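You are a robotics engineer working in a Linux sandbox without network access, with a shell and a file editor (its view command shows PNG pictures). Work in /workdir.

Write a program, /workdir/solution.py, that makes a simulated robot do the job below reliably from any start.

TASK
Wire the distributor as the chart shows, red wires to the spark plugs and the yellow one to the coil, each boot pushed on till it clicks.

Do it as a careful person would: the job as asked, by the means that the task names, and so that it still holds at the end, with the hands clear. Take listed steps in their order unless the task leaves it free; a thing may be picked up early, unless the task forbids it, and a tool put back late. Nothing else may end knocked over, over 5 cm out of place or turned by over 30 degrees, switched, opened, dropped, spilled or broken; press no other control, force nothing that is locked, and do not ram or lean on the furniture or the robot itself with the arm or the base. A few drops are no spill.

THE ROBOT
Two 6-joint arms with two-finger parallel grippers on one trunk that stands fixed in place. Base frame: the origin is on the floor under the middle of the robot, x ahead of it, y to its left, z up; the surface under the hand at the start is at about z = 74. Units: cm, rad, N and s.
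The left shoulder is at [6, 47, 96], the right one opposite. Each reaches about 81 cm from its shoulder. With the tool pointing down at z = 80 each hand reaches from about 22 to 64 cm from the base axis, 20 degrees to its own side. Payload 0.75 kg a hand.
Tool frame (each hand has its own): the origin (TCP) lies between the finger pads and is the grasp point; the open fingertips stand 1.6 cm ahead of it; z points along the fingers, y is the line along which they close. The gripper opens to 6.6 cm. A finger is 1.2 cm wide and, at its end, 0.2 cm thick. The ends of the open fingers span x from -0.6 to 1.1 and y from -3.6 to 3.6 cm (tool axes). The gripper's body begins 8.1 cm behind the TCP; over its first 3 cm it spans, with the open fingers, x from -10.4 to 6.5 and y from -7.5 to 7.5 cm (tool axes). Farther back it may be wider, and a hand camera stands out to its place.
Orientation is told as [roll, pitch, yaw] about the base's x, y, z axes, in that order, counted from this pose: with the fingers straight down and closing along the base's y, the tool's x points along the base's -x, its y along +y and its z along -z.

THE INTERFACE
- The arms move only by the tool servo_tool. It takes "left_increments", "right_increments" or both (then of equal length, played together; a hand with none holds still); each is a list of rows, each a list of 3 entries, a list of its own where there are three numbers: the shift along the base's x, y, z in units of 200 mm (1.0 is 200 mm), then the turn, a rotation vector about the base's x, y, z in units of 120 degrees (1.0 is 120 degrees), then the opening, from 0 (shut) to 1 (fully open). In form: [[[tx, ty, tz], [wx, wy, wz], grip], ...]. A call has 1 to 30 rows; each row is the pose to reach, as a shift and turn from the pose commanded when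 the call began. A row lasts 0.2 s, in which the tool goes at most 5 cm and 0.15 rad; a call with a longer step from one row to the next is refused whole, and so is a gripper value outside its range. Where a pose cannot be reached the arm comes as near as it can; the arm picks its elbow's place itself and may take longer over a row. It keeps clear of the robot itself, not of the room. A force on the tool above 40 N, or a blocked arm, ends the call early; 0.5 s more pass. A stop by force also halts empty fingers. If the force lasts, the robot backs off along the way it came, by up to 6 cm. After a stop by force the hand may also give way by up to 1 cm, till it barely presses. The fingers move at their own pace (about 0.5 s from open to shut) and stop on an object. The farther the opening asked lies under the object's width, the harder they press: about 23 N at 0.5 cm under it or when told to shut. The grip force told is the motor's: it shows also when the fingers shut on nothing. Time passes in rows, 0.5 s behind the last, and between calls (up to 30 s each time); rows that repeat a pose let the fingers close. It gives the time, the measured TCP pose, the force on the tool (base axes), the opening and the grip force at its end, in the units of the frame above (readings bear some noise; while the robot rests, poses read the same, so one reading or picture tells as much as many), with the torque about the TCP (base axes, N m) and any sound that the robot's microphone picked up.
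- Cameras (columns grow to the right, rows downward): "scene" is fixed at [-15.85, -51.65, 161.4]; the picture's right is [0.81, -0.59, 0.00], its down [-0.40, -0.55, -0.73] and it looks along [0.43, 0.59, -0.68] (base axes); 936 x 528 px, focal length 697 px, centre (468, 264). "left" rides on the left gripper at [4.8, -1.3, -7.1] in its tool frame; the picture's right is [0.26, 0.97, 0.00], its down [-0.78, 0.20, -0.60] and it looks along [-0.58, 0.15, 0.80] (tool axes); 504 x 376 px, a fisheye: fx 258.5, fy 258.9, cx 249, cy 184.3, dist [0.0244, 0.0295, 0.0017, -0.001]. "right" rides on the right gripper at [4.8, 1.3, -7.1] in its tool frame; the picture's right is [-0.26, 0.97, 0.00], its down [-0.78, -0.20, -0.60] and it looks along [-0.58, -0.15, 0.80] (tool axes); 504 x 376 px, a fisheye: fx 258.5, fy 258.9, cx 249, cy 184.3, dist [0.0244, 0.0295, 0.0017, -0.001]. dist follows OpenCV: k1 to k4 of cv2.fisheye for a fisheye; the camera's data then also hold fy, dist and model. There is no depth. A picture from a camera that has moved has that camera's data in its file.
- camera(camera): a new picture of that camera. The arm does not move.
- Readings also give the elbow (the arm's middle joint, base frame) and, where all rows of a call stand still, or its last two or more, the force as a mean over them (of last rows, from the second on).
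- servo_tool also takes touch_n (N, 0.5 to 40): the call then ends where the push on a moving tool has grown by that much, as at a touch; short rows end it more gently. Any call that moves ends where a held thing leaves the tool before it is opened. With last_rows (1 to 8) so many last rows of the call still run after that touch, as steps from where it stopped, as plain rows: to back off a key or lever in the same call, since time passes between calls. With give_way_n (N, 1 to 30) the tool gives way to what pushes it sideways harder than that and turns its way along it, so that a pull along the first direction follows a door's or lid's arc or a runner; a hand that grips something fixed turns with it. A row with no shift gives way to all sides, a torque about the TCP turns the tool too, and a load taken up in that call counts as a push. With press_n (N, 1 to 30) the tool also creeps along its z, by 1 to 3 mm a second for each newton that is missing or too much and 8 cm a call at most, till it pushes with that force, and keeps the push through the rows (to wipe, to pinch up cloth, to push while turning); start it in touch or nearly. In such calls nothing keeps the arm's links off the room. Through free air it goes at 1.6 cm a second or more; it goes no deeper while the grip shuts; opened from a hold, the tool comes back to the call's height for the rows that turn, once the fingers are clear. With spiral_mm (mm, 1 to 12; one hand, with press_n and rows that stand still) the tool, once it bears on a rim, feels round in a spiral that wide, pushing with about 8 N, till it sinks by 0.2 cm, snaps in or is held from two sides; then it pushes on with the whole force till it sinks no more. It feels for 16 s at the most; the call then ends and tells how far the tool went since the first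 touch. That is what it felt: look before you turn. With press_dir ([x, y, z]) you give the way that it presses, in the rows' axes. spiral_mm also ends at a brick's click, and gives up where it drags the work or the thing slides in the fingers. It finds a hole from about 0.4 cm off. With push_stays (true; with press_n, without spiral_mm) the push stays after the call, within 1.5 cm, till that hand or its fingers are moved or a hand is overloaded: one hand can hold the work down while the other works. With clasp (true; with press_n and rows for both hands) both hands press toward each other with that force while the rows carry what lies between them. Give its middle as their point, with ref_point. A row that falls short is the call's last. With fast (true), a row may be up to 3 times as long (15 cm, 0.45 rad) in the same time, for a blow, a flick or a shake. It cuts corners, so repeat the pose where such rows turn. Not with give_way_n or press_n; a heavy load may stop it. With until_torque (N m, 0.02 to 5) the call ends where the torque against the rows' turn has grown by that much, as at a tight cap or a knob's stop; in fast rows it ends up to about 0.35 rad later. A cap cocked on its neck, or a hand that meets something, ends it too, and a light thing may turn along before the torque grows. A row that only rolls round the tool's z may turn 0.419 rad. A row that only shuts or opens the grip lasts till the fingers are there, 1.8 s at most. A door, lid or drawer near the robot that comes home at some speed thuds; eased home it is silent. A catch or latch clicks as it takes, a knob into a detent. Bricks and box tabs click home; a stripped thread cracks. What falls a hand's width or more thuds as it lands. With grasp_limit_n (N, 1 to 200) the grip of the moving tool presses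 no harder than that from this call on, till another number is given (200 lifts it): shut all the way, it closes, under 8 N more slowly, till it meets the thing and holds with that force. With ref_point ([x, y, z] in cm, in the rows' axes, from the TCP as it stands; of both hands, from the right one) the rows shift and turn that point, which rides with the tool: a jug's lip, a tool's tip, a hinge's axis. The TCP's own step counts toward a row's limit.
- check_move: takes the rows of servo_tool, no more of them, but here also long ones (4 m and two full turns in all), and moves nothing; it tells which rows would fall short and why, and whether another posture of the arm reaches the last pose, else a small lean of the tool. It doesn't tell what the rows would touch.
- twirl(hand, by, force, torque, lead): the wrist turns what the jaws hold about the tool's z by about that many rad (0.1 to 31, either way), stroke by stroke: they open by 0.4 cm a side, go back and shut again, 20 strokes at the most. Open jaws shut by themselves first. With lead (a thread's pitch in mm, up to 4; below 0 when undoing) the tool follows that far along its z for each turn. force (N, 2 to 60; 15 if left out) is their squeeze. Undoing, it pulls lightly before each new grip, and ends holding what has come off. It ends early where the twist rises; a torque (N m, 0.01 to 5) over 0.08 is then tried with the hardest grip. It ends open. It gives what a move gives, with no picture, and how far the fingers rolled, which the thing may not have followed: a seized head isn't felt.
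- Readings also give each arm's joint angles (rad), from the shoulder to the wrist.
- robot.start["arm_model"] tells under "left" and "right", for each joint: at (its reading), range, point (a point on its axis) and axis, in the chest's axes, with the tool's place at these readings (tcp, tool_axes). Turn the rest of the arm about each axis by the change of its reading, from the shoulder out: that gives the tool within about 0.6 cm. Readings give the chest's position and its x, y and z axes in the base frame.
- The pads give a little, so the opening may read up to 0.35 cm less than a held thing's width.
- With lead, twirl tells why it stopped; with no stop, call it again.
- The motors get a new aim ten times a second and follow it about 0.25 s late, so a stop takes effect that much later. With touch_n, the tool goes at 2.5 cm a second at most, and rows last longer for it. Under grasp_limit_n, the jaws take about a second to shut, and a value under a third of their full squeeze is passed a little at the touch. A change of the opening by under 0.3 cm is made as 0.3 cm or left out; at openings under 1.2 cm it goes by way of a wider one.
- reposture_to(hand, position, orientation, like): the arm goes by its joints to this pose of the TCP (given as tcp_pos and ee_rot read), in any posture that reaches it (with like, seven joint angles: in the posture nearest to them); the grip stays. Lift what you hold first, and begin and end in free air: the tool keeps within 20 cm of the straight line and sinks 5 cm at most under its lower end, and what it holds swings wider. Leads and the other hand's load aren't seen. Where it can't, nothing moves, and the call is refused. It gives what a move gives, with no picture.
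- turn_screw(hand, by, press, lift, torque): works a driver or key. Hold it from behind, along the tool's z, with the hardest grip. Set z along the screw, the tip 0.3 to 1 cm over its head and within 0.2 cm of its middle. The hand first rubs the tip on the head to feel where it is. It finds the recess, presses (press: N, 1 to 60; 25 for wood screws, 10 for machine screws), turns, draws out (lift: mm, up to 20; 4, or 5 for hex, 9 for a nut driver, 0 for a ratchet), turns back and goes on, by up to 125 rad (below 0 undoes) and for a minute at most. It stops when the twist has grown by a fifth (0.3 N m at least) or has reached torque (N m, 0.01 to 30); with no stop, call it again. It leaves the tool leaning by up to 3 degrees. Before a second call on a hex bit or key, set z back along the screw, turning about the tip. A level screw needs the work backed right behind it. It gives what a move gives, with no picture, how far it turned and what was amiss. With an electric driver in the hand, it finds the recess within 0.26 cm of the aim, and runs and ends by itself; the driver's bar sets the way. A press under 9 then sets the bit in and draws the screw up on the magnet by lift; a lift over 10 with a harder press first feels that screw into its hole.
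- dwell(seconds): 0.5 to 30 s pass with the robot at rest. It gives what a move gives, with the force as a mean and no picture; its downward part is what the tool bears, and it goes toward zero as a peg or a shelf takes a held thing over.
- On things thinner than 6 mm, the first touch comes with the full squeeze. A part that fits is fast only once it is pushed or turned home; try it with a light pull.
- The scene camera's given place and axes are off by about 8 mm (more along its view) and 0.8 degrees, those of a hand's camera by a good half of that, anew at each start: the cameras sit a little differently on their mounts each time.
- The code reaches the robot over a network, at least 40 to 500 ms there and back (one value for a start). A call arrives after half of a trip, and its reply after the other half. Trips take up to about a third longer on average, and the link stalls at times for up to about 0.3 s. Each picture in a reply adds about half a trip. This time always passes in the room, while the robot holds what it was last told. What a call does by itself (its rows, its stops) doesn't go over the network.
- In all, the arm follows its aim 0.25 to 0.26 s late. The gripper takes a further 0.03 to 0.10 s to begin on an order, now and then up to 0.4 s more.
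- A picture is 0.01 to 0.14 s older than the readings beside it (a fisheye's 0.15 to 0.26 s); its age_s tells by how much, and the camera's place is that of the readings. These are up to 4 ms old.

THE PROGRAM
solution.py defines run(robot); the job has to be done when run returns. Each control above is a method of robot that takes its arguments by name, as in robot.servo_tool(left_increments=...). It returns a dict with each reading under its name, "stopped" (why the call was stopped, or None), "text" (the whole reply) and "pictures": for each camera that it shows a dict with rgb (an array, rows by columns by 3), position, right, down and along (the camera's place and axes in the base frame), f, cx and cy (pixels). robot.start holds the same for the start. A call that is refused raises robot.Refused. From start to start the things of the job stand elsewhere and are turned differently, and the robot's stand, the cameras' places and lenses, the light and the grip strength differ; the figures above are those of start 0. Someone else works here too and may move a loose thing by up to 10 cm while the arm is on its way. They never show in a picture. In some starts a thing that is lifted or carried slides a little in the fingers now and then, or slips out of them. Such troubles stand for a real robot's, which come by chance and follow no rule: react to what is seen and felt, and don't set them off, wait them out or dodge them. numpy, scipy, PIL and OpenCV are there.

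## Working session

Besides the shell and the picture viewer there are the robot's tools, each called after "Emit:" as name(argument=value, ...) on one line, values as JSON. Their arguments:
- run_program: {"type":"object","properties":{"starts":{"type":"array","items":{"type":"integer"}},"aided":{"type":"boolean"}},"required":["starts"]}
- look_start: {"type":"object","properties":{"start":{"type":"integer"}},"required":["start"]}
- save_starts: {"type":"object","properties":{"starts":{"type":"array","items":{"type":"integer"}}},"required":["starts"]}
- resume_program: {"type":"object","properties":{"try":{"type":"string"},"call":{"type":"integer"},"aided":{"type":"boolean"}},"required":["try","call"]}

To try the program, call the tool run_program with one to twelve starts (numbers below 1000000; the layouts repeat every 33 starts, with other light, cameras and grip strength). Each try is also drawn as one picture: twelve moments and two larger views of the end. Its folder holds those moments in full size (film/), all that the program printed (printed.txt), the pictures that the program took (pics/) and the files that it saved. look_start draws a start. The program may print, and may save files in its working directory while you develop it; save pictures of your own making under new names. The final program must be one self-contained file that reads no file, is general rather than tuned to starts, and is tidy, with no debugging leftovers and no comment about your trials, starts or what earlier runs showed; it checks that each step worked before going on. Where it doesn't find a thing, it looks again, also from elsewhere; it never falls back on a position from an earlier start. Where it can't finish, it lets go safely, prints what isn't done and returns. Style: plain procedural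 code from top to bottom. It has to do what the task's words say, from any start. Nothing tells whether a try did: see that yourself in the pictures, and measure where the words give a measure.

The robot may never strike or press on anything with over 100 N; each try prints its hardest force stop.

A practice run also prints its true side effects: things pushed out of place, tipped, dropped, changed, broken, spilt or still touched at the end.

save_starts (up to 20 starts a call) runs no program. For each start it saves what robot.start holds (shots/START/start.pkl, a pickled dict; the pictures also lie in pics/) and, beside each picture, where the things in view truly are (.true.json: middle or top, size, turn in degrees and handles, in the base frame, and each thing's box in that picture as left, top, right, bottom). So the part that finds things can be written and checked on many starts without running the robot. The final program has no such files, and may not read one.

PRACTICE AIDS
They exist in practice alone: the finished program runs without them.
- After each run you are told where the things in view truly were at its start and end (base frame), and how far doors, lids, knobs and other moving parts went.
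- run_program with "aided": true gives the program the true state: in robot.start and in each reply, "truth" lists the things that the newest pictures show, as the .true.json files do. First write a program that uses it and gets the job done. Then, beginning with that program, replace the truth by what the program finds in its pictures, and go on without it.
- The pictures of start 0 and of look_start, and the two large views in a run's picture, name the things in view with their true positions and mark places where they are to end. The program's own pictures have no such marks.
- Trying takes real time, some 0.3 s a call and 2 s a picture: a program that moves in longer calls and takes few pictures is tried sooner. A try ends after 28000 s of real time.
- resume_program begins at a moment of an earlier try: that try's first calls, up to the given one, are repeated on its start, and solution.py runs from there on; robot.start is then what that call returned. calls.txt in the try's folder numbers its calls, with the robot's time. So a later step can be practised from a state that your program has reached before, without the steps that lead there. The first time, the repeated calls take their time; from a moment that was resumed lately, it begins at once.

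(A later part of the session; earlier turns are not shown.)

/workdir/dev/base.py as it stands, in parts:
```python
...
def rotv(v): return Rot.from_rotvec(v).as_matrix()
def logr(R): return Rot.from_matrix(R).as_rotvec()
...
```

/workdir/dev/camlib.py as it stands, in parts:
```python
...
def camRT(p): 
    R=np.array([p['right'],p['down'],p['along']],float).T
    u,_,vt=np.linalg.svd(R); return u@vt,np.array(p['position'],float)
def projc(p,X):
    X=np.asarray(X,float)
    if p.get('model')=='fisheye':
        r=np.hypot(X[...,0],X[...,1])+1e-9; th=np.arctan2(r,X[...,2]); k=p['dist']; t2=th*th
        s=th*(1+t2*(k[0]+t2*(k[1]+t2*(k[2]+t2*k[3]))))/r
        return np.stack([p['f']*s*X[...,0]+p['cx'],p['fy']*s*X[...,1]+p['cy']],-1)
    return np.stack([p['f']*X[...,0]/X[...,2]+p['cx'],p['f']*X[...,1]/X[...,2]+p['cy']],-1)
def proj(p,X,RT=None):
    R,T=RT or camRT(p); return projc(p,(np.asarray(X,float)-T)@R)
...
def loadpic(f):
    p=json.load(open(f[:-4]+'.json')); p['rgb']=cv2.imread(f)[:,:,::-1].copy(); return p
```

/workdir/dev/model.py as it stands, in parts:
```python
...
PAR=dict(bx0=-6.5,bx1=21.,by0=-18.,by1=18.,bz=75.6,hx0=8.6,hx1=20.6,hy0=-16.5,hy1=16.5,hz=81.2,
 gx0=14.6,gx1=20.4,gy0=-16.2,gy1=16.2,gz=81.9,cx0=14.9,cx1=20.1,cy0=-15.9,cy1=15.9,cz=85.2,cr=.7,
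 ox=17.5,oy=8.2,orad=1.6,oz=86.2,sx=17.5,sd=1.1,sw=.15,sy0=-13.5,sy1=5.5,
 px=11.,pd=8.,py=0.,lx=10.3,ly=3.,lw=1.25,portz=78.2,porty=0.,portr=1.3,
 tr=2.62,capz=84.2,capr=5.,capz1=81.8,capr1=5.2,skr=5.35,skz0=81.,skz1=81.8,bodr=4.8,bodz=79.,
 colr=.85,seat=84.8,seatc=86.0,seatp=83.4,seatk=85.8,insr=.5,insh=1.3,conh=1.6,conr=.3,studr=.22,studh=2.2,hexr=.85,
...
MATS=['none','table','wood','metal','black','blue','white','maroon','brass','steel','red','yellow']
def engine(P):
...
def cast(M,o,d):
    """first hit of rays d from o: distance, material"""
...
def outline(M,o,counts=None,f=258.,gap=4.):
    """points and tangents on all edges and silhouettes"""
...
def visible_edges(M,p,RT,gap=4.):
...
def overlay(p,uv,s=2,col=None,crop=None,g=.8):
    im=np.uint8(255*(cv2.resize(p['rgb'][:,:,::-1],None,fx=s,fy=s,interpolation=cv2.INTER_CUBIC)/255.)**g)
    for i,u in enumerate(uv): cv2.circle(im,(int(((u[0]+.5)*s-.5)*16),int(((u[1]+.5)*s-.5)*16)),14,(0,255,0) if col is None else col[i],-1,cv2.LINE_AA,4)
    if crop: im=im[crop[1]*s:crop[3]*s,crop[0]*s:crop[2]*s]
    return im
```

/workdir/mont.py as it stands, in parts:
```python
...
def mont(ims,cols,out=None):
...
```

View /workdir/v/a.png

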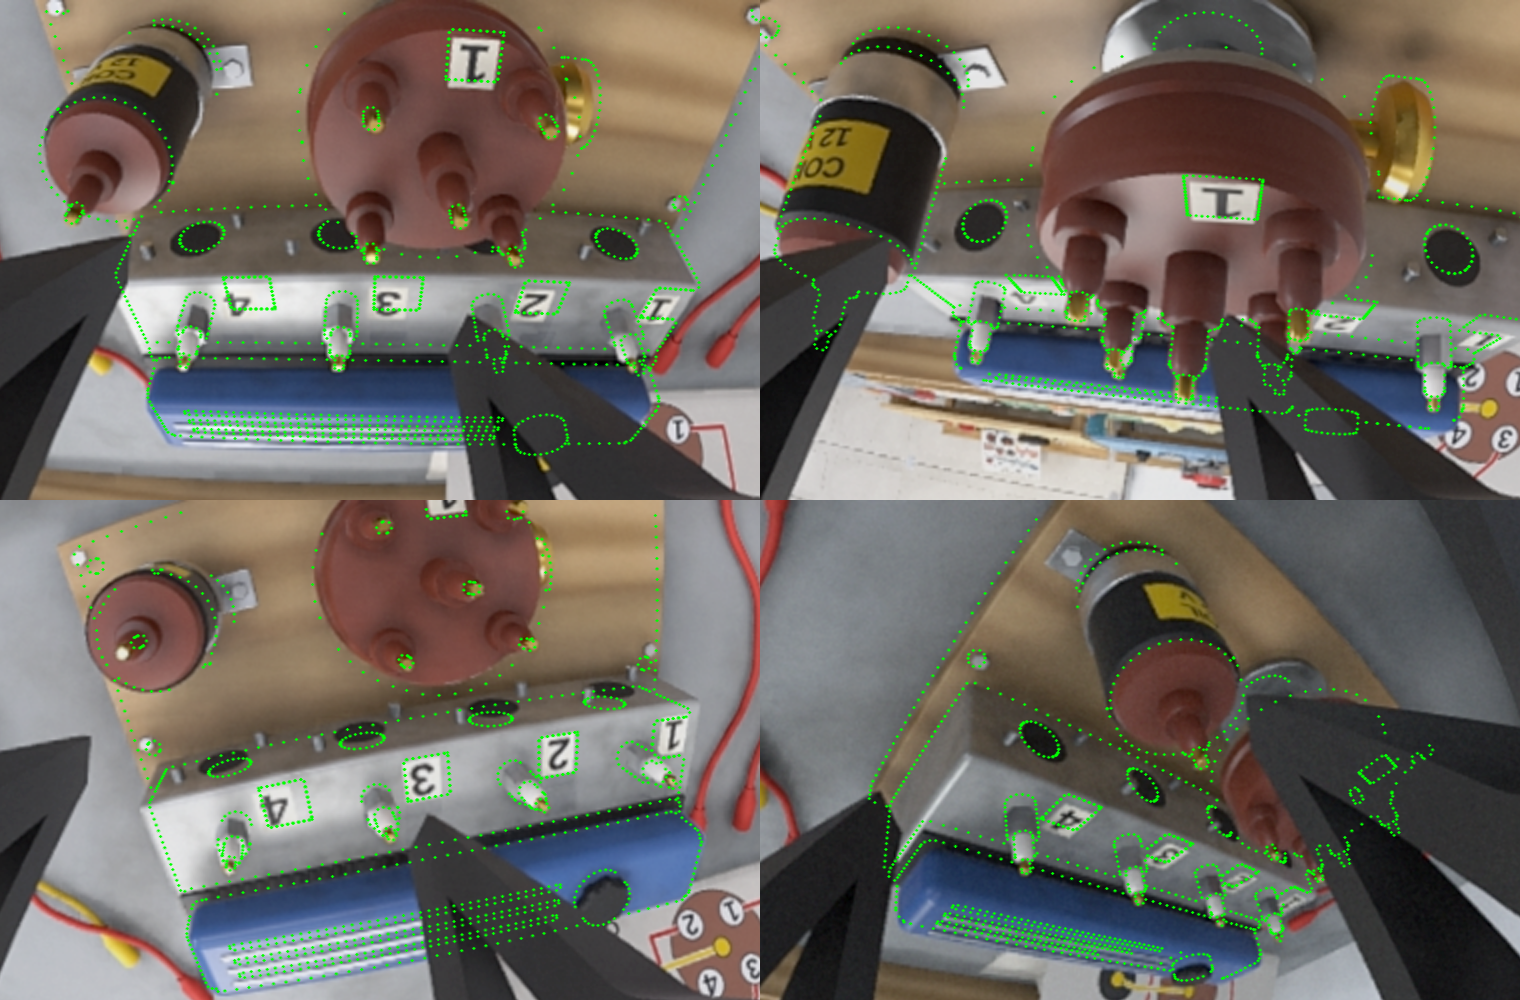

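```bash
cd /workdir/dev; cat >> model.py <<'E'
# look: log brightness, log R/G, log B/G : mean and spread
LOOK={'none':(0,0,0,9,9,9),'table':(0,0,0,.5,.1,.1),'wood':(-.1,.27,-.4,.5,.1,.17),'metal':(0,.02,-.03,.6,.1,.12),'black':(-1.4,0,0,.45,.18,.18),
'blue':(-.3,-.5,.5,.5,.22,.2),'white':(.45,.02,-.06,.35,.1,.12),'maroon':(-.5,.65,-.1,.5,.25,.13),'brass':(0,.22,-.8,.6,.17,.4),'steel':(-.1,0,0,.6,.13,.15),'red':(-.4,1.3,-.08,.6,.3,.2),'yellow':(.1,.18,-1.3,.5,.12,.4)}
LK=np.array([LOOK[m] for m in MATS])
def features(p):
    if 'feat' not in p:
        im=cv2.GaussianBlur(p['rgb'].astype(np.float32),(0,0),.6); s=im[::3,::3].reshape(-1,3)
        g=s[(s.max(1)<1.3*s.min(1))&(s.min(1)>60)&(s.max(1)<245)]
        if len(g)<50: g=np.full((1,3),140.)
        wb=np.median(g/g.mean(1,keepdims=True),0); lev=np.median(g)
        b=im/wb+8
        p['feat']=np.dstack([np.log(b.mean(2)/(lev+8)),np.log(b[...,0]/b[...,1]),np.log(b[...,2]/b[...,1])]).astype(np.float32); p['flt']=im
    return p['feat']
def sample(im,uv):
    return cv2.remap(im,uv[...,0].astype(np.float32),uv[...,1].astype(np.float32),cv2.INTER_LINEAR,borderMode=cv2.BORDER_REPLICATE)
def match(p,e,reach,LK=LK):
    """offset along the normal to the real edge and its weight"""
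    s=np.arange(-reach-2.5,reach+2.6,.5); P=e['uv'][:,None]+s[None,:,None]*e['n'][:,None]
    F=sample(features(p),P); C=sample(p['flt'],P)
    a,b=LK[e['ma']][:,None],LK[e['mb']][:,None]
    mis=lambda F,m:(((F-m[...,:3])/m[...,3:])**2).sum(-1)
    Fa,Fb=F[:,2:-8],F[:,8:-2]
    fit=np.exp(-.12*(mis(Fa,a)+mis(Fb,b)))
    known=((e['ma']>0)&(e['mb']>0))[:,None]
    swap=np.exp(-.12*(mis(Fa,b)+mis(Fb,a)))
    g=np.linalg.norm(C[:,6:-4]-C[:,4:-6],axis=2); step=np.linalg.norm((Fb-Fa)*[1,1.5,1.5],axis=2)
    peak=np.zeros(g.shape,bool); peak[:,1:-1]=(g[:,1:-1]>=g[:,:-2])&(g[:,1:-1]>g[:,2:])
    s=s[5:-5]
    score=peak*fit*fit/(fit+swap+1e-9)*np.clip(step/.5,0,1)*np.clip(g/10,0,1)*np.exp(-.5*(s/reach)**2)
    j=np.clip(score.argmax(1),1,len(s)-2); i=np.arange(len(j))
    l,c,r=g[i,j-1],g[i,j],g[i,j+1]
    off=s[j]+.5*np.clip(.5*(l-r)/np.minimum(l-2*c+r,-1e-6),-.5,.5)
    w=score[i,j]*np.exp(.5*(s[j]/reach)**2)
    return off,np.where(w>.12,w,0)
def moveRT(RT,v):
    R,o=RT; return R@rotv(v[:3]),o+R@v[3:]
def pose_jac(p,RT,X,n):
    R,o=RT; Xc=(X-o)@R; u0=projc(p,Xc); G=np.stack([((projc(p,Xc+1e-3*np.eye(3)[k])-u0)*n).sum(1)/1e-3 for k in range(3)],1)
    return np.c_[np.cross(G,Xc),-G],u0
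def track(M,p,RT,reaches=(8,5,3,2),sig=(.05,1.5)):
    RT0=RT; Pi=np.diag([1/sig[0]**2]*3+[1/sig[1]**2]*3)
    for reach in reaches:
        e=visible_edges(M,p,RT); off,w=match(p,e,reach); goal=e['uv']+off[:,None]*e['n']
        for it in range(5):
            J,u=pose_jac(p,RT,e['X'],e['n']); r=((goal-u)*e['n']).sum(1); c=reach*(.6 if it<2 else .3)
            W=w/(1+(r/c)**2)**2/(3*c*c)
            d=np.r_[logr(RT0[0].T@RT[0]),RT[0].T@(RT[1]-RT0[1])]
            H=(J.T*W)@J+Pi; RT=moveRT(RT,np.linalg.solve(H,(J.T*W)@r-Pi@d))
    good=(w>0)&(np.abs(r)<1)
    return RT,dict(e=e,r=r,w=w,good=good,H=H,goal=goal)
E
cat > fitdims.py <<'E'
from model import *
import sys
V=pickle.load(open('views.pkl','rb')) if os.path.exists('views.pkl') else None
P=json.load(open('par.json')) if os.path.exists('par.json') else {}
P={**PAR,**P}; P={k:P[k] for k in PAR}
if V is None:
    RT=pickle.load(open('rt0.pkl','rb')); V=[[f'/workdir/runs/004_start0/pics/{k}.png',v] for k,v in RT.items()]
pic=[loadpic(v[0]) for v in V]
fixed={'pd','seat'}|set(sys.argv[2:]); keys=[k for k in P if k not in fixed]; P0=dict(P)
for reach in eval(sys.argv[1]):
    M=engine(P); Ms=[engine({**P,k:P[k]+1e-3}) for k in keys]
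    H=np.eye(len(keys))/.4**2; b=-H@np.array([P[k]-P0[k] for k in keys]); st=[]; tot=[]
    for v,p in zip(V,pic):
        v[1],info=track(M,p,v[1],(reach,)); e=info['e']; r=info['r']; c=reach*.5
        W=info['w']/(1+(r/c)**2)**2/(c*c)
        J,u=pose_jac(p,v[1],e['X'],e['n'])
        X0=outline(M,v[1][1],e['cn'])[0][e['idx']] ; u0=proj(p,X0,v[1]); K=np.zeros((len(r),len(keys)))
        # dependence of each edge point on each dimension
        Xa=outline(M,v[1][1],e['cn'])[0]
        for i,Mk in enumerate(Ms):
            ch=np.flatnonzero(np.abs(np.c_[Mk['a'],Mk['u'],Mk['L'],Mk['r0'],Mk['r1']]-np.c_[M['a'],M['u'],M['L'],M['r0'],M['r1']]).max(1)>1e-9)
            cb=np.flatnonzero(np.abs(np.c_[Mk['lo'],Mk['hi']]-np.c_[M['lo'],M['hi']]).max(1)>1e-9)
            sub={k:Mk[k][ch] for k in('a','u','L','r0','r1')}; sub['lo']=Mk['lo'][cb]; sub['hi']=Mk['hi'][cb]
            nC=len(M['L']); ids=[4*c+j for c in ch for j in range(4)]+[4*nC+12*c+j for c in cb for j in range(12)]
            if not ids: continue
            stt=np.r_[0,np.cumsum(e['cn'])]; Xk=Xa.copy(); Xk[np.concatenate([np.arange(stt[j],stt[j+1]) for j in ids])]=outline(sub,v[1][1],[e['cn'][j] for j in ids])[0]
            K[:,i]=((proj(p,Xk[e['idx']],v[1])-u0)*e['n']).sum(1)/1e-3
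        A=np.linalg.inv((J.T*W)@J+1e-3*np.eye(6)); Bm=(K.T*W)@J
        H+=(K.T*W)@K-Bm@A@Bm.T; b+=(K.T*W)@r-Bm@A@((J.T*W)@r); st.append((A,Bm,(J.T*W)@r)); tot.append((info['good'].sum(),(info['w']>0).sum(),len(r),np.sqrt(np.mean(r[info['good']]**2))))
    d=np.linalg.solve(H,b)
    for k,x in zip(keys,d): P[k]+=x
    for v,(A,Bm,g) in zip(V,st): v[1]=moveRT(v[1],A@(g-Bm.T@d))
    print(reach,np.mean(tot,0),np.abs(d).max())
sd=dict(zip(keys,np.sqrt(np.diag(np.linalg.inv(H)))))
print(' '.join('%s=%.2f%s'%(k,P[k],'?' if sd.get(k,0)>.1 else '') for k in P))
json.dump(P,open('par.json','w')); pickle.dump(V,open('views.pkl','wb'))
E
cat > ov.py <<'E'
from model import *
import sys
V=pickle.load(open('views.pkl','rb')); P={**PAR,**json.load(open('par.json'))}; M=engine(P); ims=[]
for i in eval(sys.argv[1]):
    p=loadpic(V[i][0]); RT,info=track(M,p,V[i][1],(2,)); uv=info['e']['uv']; c=np.median(uv,0).astype(int); H,W=p['rgb'].shape[:2]
    x0=int(np.clip(c[0]-190,0,W-380)); y0=int(np.clip(c[1]-125,0,H-250))
    ims.append(overlay(p,uv,2,[(0,255,0) if g else (255,255,0) if w>0 else (255,0,255) for g,w in zip(info['good'],info['w'])],(x0,y0,x0+380,y0+250)))
mont(ims,2,'../v/a.png')
E
time python3 fitdims.py "(8,8,6,6,4,4,3,3)"; python3 ov.py "(1,2,3,4)"
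```

```text
8 [ 290.    846.11 1055.78    0.55] 0.32490000665934793
8 [ 368.89  869.78 1055.89    0.53] 0.18149177314014325
6 [ 453.67  849.89 1040.89    0.51] 0.13775994642403258
6 [ 493.56  857.67 1051.      0.48] 0.12740433998466985
4 [ 557.89  812.22 1054.56    0.46] 0.08325762768187762
4 [ 599.11  838.44 1082.56    0.46] 0.1105938836061477
3 [ 666.33  817.22 1090.11    0.42] 0.14850498483848654
3 [ 694.22  804.56 1083.89    0.4 ] 0.08603451396741583
bx0=-6.16 bx1=21.12? by0=-17.88 by1=17.86 bz=75.93 hx0=8.34 hx1=20.66? hy0=-16.54 hy1=16.60 hz=81.69 gx0=14.65 gx1=20.42? gy0=-16.23 gy1=16.22 gz=82.23 cx0=15.01 cx1=20.32 cy0=-15.69 cy1=15.68 cz=85.71 cr=0.81 ox=17.76 oy=8.10 orad=1.56 oz=86.49? sx=17.79 sd=1.10 sw=0.16 sy0=-13.89 sy1=5.01 px=11.18 pd=8.00 py=0.00 lx=9.70 ly=2.85 lw=1.22 portz=78.57 porty=0.01 portr=1.47 tr=2.59 capz=84.05 capr=4.65 capz1=81.80? capr1=4.99 skr=4.98 skz0=81.06 skz1=81.77? bodr=4.80? bodz=79.00? colr=0.88 seat=84.80 seatc=86.00 seatp=83.29 seatk=85.75 insr=0.53 insh=1.12 conh=1.50 conr=0.31 studr=0.27 studh=2.03 hexr=0.80 kx=-0.49 ky=-12.47 kr=2.67 kz=84.03 ktr=2.47 ktz=84.41 kb0=76.95 kb1=78.80? clx=-3.43 cly=0.72 clw=0.78 scx0=-5.06 scx1=6.93 scy=16.83 scr=0.37 vy0=5.89 vy1=6.98 vr=1.73 vz=79.08 vx=-0.05
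real	0m11.718s
user	0m20.841s
sys	0m0.744s
```

View /workdir/v/a.png

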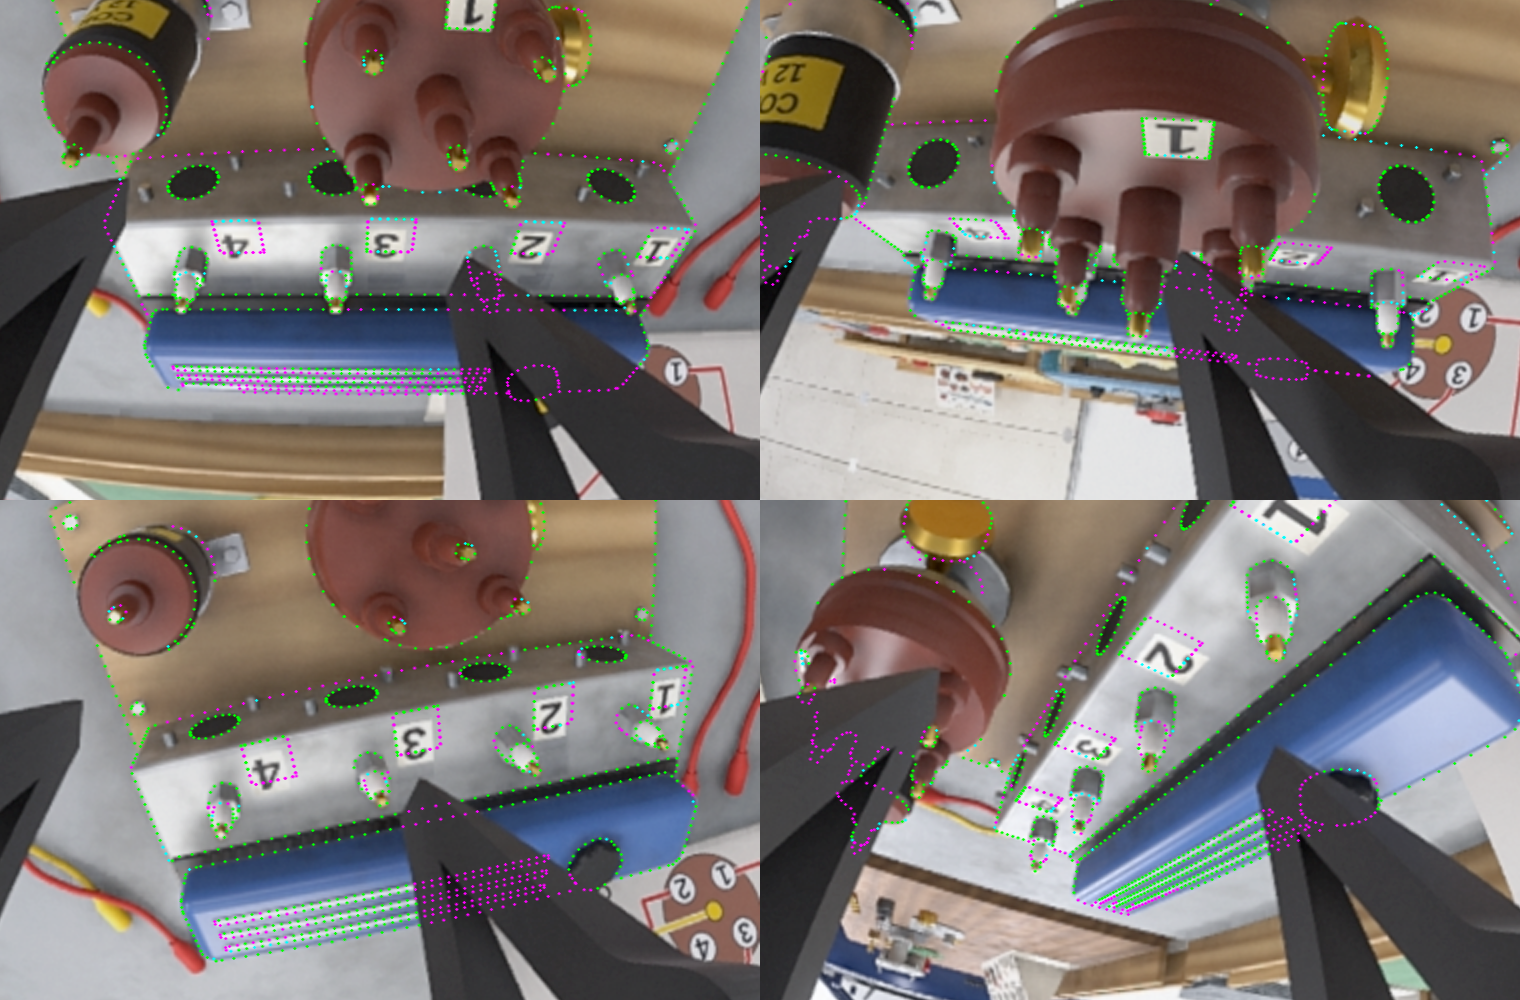

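```bash
cd /workdir/dev; cat >> model.py <<'E'
GROUP=np.array([0,1,2,1,3,4,1,5,6,1,7,6])
def classes(p):
    if 'cls' not in p:
        F=features(p); out=np.zeros(F.shape[:2]+(8,),np.float32)
        for m in range(1,len(MATS)):
            l=LK[m].astype(np.float32); out[...,GROUP[m]]=np.maximum(out[...,GROUP[m]],np.exp(-.5*(((F-l[:3])/l[3:])**2).sum(2)))
        p['cls']=out/(out.sum(2,keepdims=True)+1e-3)
    return p['cls']
def surface(M,o,n=60):
    rng=np.random.default_rng(0); X=rng.uniform([-9,-21,74],[24,21,87],(6000,3)); d=X-o; d/=np.linalg.norm(d,axis=1)[:,None]
    t,m=cast(M,o,d); g=GROUP[m]; i=np.concatenate([np.flatnonzero(g==k)[:c] for k,c in((1,n),(2,n),(3,n//3),(4,n*3//2),(5,n))])
    return o+d[i]*t[i,None],g[i]
def colour_score(p,Xc,g,blur):
    C=classes(p); C=np.dstack([cv2.GaussianBlur(C[...,k],(0,0),blur) for k in range(6)]); H,W=C.shape[:2]
    uv=np.rint(projc(p,Xc)).astype(int); ok=(uv>=0).all(-1)&(uv[...,0]<W)&(uv[...,1]<H)&(Xc[...,2]>1)
    v=C[np.clip(uv[...,1],0,H-1),np.clip(uv[...,0],0,W-1),g]
    return np.where(ok,v,.1).mean(-1)
def rotz(a): return np.array([[np.cos(a),-np.sin(a),0],[np.sin(a),np.cos(a),0],[0,0,1]])
def to_engine(RT,E):
    Q=rotz(E[2]); return Q.T@RT[0],Q.T@(RT[1]-[E[0],E[1],0])
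def find_engine(M,p):
    R,o=camRT(p); best=np.array([35,8,0.])
    for span,step,blur in(((18,20,.45),(2,2,.15),4),((2.4,2.4,.12),(.6,.6,.03),1.5)):
        X,g=surface(M,to_engine((R,o),best)[1])
        ax=[best[i]+np.arange(-span[i],span[i]+1e-6,step[i]) for i in range(3)]
        xy=np.array([(x,y,0) for x in ax[0] for y in ax[1]])
        Xc=np.array([((X@rotz(a).T)[None]+xy[:,None]-o)@R for a in ax[2]],np.float32)
        S=colour_score(p,Xc,g,blur); i,j=np.unravel_index(S.argmax(),S.shape); best=np.array([xy[j,0],xy[j,1],ax[2][i]])
    return best,S.max()
def getP(): return {**PAR,**json.load(open('/workdir/dev/par.json'))}
E
cat > t3.py <<'E'
from model import *
P=getP(); P.update(lx=10.3,ly=2.6,lw=1.15); json.dump(P,open('par.json','w')); M=engine(P)
V=pickle.load(open('views.pkl','rb'))[:9]
for s in range(40):
    f=f'/workdir/shots/{s}/pics/000_scene.png'; p=loadpic(f); t=time.time(); E,sc=find_engine(M,p); t=time.time()-t
    RT0=to_engine(camRT(p),E); RT,info=track(M,p,RT0,(5,4,3,2),(.02,2))
    g=info['good'].sum(); print(s,np.r_[E[:2],np.degrees(E[2])],'%.2f'%sc,g,(info['w']>0).sum(),len(info['w']),'%.1f'%t,end=' | ' if s%2==0 else '\n')
    if g>.45*len(info['w']) and g>200: V.append([f,RT])
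pickle.dump(V,open('views.pkl','wb')); print(len(V))
E
python3 t3.py;  python3 fitdims.py "(3,3,3,2,2,2)"
```

```text
0 [30.4 14.  -0. ] 0.73 882 926 978 0.4 | 1 [29.  -0.6 -0. ] 0.46 478 506 867 0.3
2 [35.8  10.8   3.44] 0.71 874 924 989 0.3 | 3 [31.  16.6 -0. ] 0.64 636 671 822 0.4
4 [41. 10. -0.] 0.67 719 755 796 0.4 | 5 [30.4   9.4   1.72] 0.65 582 646 785 0.4
6 [37.6 10.  -0. ] 0.66 844 903 1013 0.4 | 7 [33.   17.4  -1.72] 0.47 577 635 884 0.3
8 [42.4 11.4 -0. ] 0.50 509 536 805 0.4 | 9 [41.    6.   -1.72] 0.43 534 596 1084 0.4
10 [37.6  12.   -1.72] 0.65 649 706 778 0.4 | 11 [35.  11.4 -0. ] 0.70 713 740 816 0.3
12 [37.6  4.  -0. ] 0.62 427 472 523 0.4 | 13 [39.  -0.6 -0. ] 0.63 513 547 598 0.3
14 [36.4 17.4 -0. ] 0.55 531 561 732 0.4 | 15 [41.    0.   -1.72] 0.53 628 674 872 0.3
16 [42.4  4.  -0. ] 0.70 870 919 973 0.4 | 17 [34.4  8.6 -0. ] 0.52 371 400 572 0.4
18 [31.6 10.6 -0. ] 0.55 367 403 530 0.4 | 19 [35.   10.6   1.72] 0.69 832 887 929 0.4
20 [35.6  11.4  -1.72] 0.67 789 888 929 0.4 | 21 [37. -2. -0.] 0.69 741 801 883 0.3
22 [40.4  6.6 -0. ] 0.59 406 435 557 0.3 | 23 [30.4  4.6 -0. ] 0.66 544 582 668 0.3
24 [29.6 10.  -0. ] 0.52 469 494 861 0.4 | 25 [34.4 16.6 -0. ] 0.71 594 626 657 0.3
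26 [31.6  10.   -1.72] 0.61 689 731 910 0.3 | 27 [35.6  8.6 -0. ] 0.55 530 574 868 0.3
28 [32.4 -0.6 -0. ] 0.70 767 822 909 0.4 | 29 [45.6  0.  -0. ] 0.54 569 614 840 0.3
30 [37.6 10.  -0. ] 0.67 903 958 1042 0.3 | 31 [42.4  -2.   -3.44] 0.60 352 401 506 0.3
32 [34.4   0.8   1.72] 0.69 830 880 964 0.3 | 33 [31.   14.    1.72] 0.40 411 446 865 0.3
34 [30.4 -0.6 -0. ] 0.53 439 480 738 0.3 | 35 [35.   9.4 -0. ] 0.62 682 729 901 0.4
36 [34.4  15.4  -1.72] 0.60 631 666 799 0.4 | 37 [39. 10. -0.] 0.55 401 424 580 0.4
38 [29.6 10.  -0. ] 0.67 818 907 996 0.4 | 39 [35.8 12.6 -0. ] 0.63 808 911 1038 0.3
49
3 [631.67 711.8  864.9    0.38] 0.163681611657516
3 [652.98 721.9  879.18   0.36] 0.0364117251856462
3 [653.2  720.9  876.92   0.35] 0.029051388755869524
2 [659.96 703.27 876.9    0.35] 0.04026130075980461
2 [658.71 702.92 876.84   0.35] 0.048079680267553104
2 [655.67 700.45 874.53   0.34] 0.028630543461564906
bx0=-6.15 bx1=21.34 by0=-17.88 by1=17.86 bz=75.95 hx0=8.37 hx1=20.83 hy0=-16.56 hy1=16.63 hz=81.83 gx0=14.64 gx1=20.55 gy0=-16.28 gy1=16.21 gz=82.42 cx0=14.95 cx1=20.37 cy0=-15.72 cy1=15.72 cz=85.90 cr=1.00 ox=17.70 oy=8.03 orad=1.57 oz=86.63 sx=17.69 sd=1.10 sw=0.17 sy0=-13.93 sy1=4.92 px=11.18 pd=8.00 py=0.01 lx=10.30 ly=2.62 lw=1.07 portz=78.62 porty=0.01 portr=1.46 tr=2.60 capz=84.04 capr=4.62 capz1=81.80? capr1=4.98 skr=4.95 skz0=81.01 skz1=81.60? bodr=4.80? bodz=79.00? colr=0.87 seat=84.80 seatc=85.99 seatp=83.38 seatk=85.75 insr=0.52 insh=1.05 conh=1.48 conr=0.27 studr=0.27 studh=2.01 hexr=0.81 kx=-0.49 ky=-12.48 kr=2.66 kz=83.93 ktr=2.46 ktz=84.35 kb0=76.93 kb1=78.80? clx=-3.46 cly=0.72 clw=0.81 scx0=-4.99 scx1=6.99 scy=16.80 scr=0.36 vy0=5.85 vy1=6.99 vr=1.71 vz=79.10 vx=-0.02
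```

```bash
cd /workdir; ls; wc -l dev/*.py; cat dev/base.py
```

```text
dev
mk.sh
mont.py
pics
runs
shots
show.py
solution.py
start0
v
   52 dev/ba.py
   86 dev/base.py
   39 dev/camlib.py
   19 dev/e1.py
   14 dev/e2.py
   28 dev/e3.py
   22 dev/e4.py
   21 dev/e5.py
   36 dev/fitdims.py
  173 dev/model.py
    8 dev/ov.py
   28 dev/t1.py
   10 dev/t2.py
    9 dev/t3.py
  545 total
import numpy as np, cv2, pickle, time, os
from scipy.spatial.transform import Rotation as Rot
np.set_printoptions(precision=2, suppress=True, linewidth=170)
VERB=False
R0 = np.diag([-1., 1., -1.])
def unit(v):
    v=np.asarray(v,float); return v/np.linalg.norm(v)
def rotv(v): return Rot.from_rotvec(v).as_matrix()
def logr(R): return Rot.from_matrix(R).as_rotvec()
def pose_of(r,h):
    return np.array(r[h+'_tcp_pos'],float), Rot.from_euler('xyz',r[h+'_ee_rot']).as_matrix()@R0
def euler_of(R): return Rot.from_matrix(R@R0).as_euler('xyz').tolist()
def ori(yaw,pitch=0,roll=0):
    # pitch>0: fingers swing toward +x of the yawed frame (camera side goes down)
    return Rot.from_euler('ZYX',[yaw,-pitch,roll],degrees=True).as_matrix()@R0
class Arm:
    def __init__(s,start,h):
        m=start['arm_model'][h]; k=[0,1,3,4,5,6]
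        c=np.array(start['chest position'])
        s.at=np.array(m['at'])[k]; s.rng=np.array(m['range'])[k]; s.pt=np.array(m['point'])[k]+c; s.ax=np.array(m['axis'])[k]
        s.ax/=np.linalg.norm(s.ax,axis=1)[:,None]
        s.p=np.array(m['tcp'])+c; s.R=np.array(m['tool_axes']).T
    def fk(s,q,full=False):
        R=np.eye(3); t=np.zeros(3); P=[];A=[]
        for i in range(6):
            P.append(R@s.pt[i]+t); A.append(R@s.ax[i])
            Ri=rotv(s.ax[i]*(q[i]-s.at[i])); t=t+R@(s.pt[i]-Ri@s.pt[i]); R=R@Ri
        p=R@s.p+t; Rt=R@s.R
        return (p,Rt,np.array(P),np.array(A)) if full else (p,Rt)
    def ik(s,p,R,q0,n=60):
        q=np.array(q0,float)
        for i in range(n):
            pp,RR,P,A=s.fk(q,True)
            e=np.r_[p-pp,20*logr(R@RR.T)]
            if np.linalg.norm(e)<1e-2: break
            J=np.vstack([np.cross(A,pp-P).T,20*A.T])
            dq=np.linalg.solve(J.T@J+1.0*np.eye(6),J.T@e)
            q=np.clip(q+dq*min(1,.4/np.abs(dq).max()),s.rng[:,0],s.rng[:,1])
        return q,np.linalg.norm(e)
class Dev:
    def __init__(s,robot):
        s.rb=robot; s.r=robot.start; s.grip={h:(1.0 if s.r[h+'_width']>6 else 0.0) for h in('left','right')}; s.log=[]; s.n=0
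        s.truth=robot.start.get('truth')
    def pose(s,h): return pose_of(s.r,h)
    def q(s,h): return np.array(s.r[h+'_joint angles'])[[0,1,3,4,5,6]]
    def keep(s,r,tag):
        if 'left_tcp_pos' in r: s.r=r
        if 'truth' in r: s.truth=r['truth']
        s.log.append((tag,r)); return r
    def save(s):
        pickle.dump(s.log,open('log.pkl','wb'))
    def cam(s,c,tag=''):
        r=s.rb.camera(camera=c); r=dict(r); r['state']={k:v for k,v in s.r.items() if k not in('pictures','state','truth')}
        s.keep(r,'cam:'+c+':'+tag); return r
    def rel(s,h,dp=(0,0,0),dr=(0,0,0),grip=None,step=3.,astep=.12,hold=1,**kw):
        dp=np.array(dp,float); dr=np.array(dr,float)
        if grip is not None: s.grip[h]=grip
        n=int(max(1,np.ceil(np.linalg.norm(dp)/step),np.ceil(np.linalg.norm(dr)/astep)))
        done=0
        while done<n:
            m=min(n-done,30-hold)
            rows=[[(dp*i/n/20).tolist(),(dr*i/n/(2*np.pi/3)).tolist(),s.grip[h]] for i in range(1,m+1)]
            done+=m
            if done==n: rows+=[rows[-1]]*hold
            r=s.keep(s.rb.servo_tool(**{h+'_increments':rows},**kw),'servo')
            if r['stopped']: print('STOP',r['stopped']); break
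        return r
    def go(s,h,p,R=None,it=1,**kw):
        for i in range(it):
            p0,Rc=s.pose(h)
            r=s.rel(h,np.array(p)-p0,logr((Rc if R is None else R)@Rc.T),**kw)
            p1,R1=s.pose(h)
            if VERB: print(h,'go',np.array(p,float),'err',p1-p,'ang',np.degrees(logr(R1@(Rc if R is None else R).T)),'F',r[h+'_contact_force'],'w',r[h+'_width'],'t',r['t'])
            if r['stopped']: break
        return r
    def boots(s):
        T=s.truth['things'] if isinstance(s.truth,dict) else s.truth
        return [t for t in T if 'boot' in t['name']]
def bootaxis(t):
    a=np.radians(t['yaw']+90); b=np.radians(t['tilt'])
    return a,b
def near(D,p,name='boot'):
    B=D.boots(); return min(B,key=lambda t:np.linalg.norm(np.array(t['centre'])-p))
def fmt(t): return '%s y%d t%d'%(t['centre'],t['yaw'],t['tilt'])
def moved(D,base):
    return [fmt(t) for t in D.boots() if min(np.linalg.norm(np.array(t['centre'])-b['centre']) for b in base)>.5]
```

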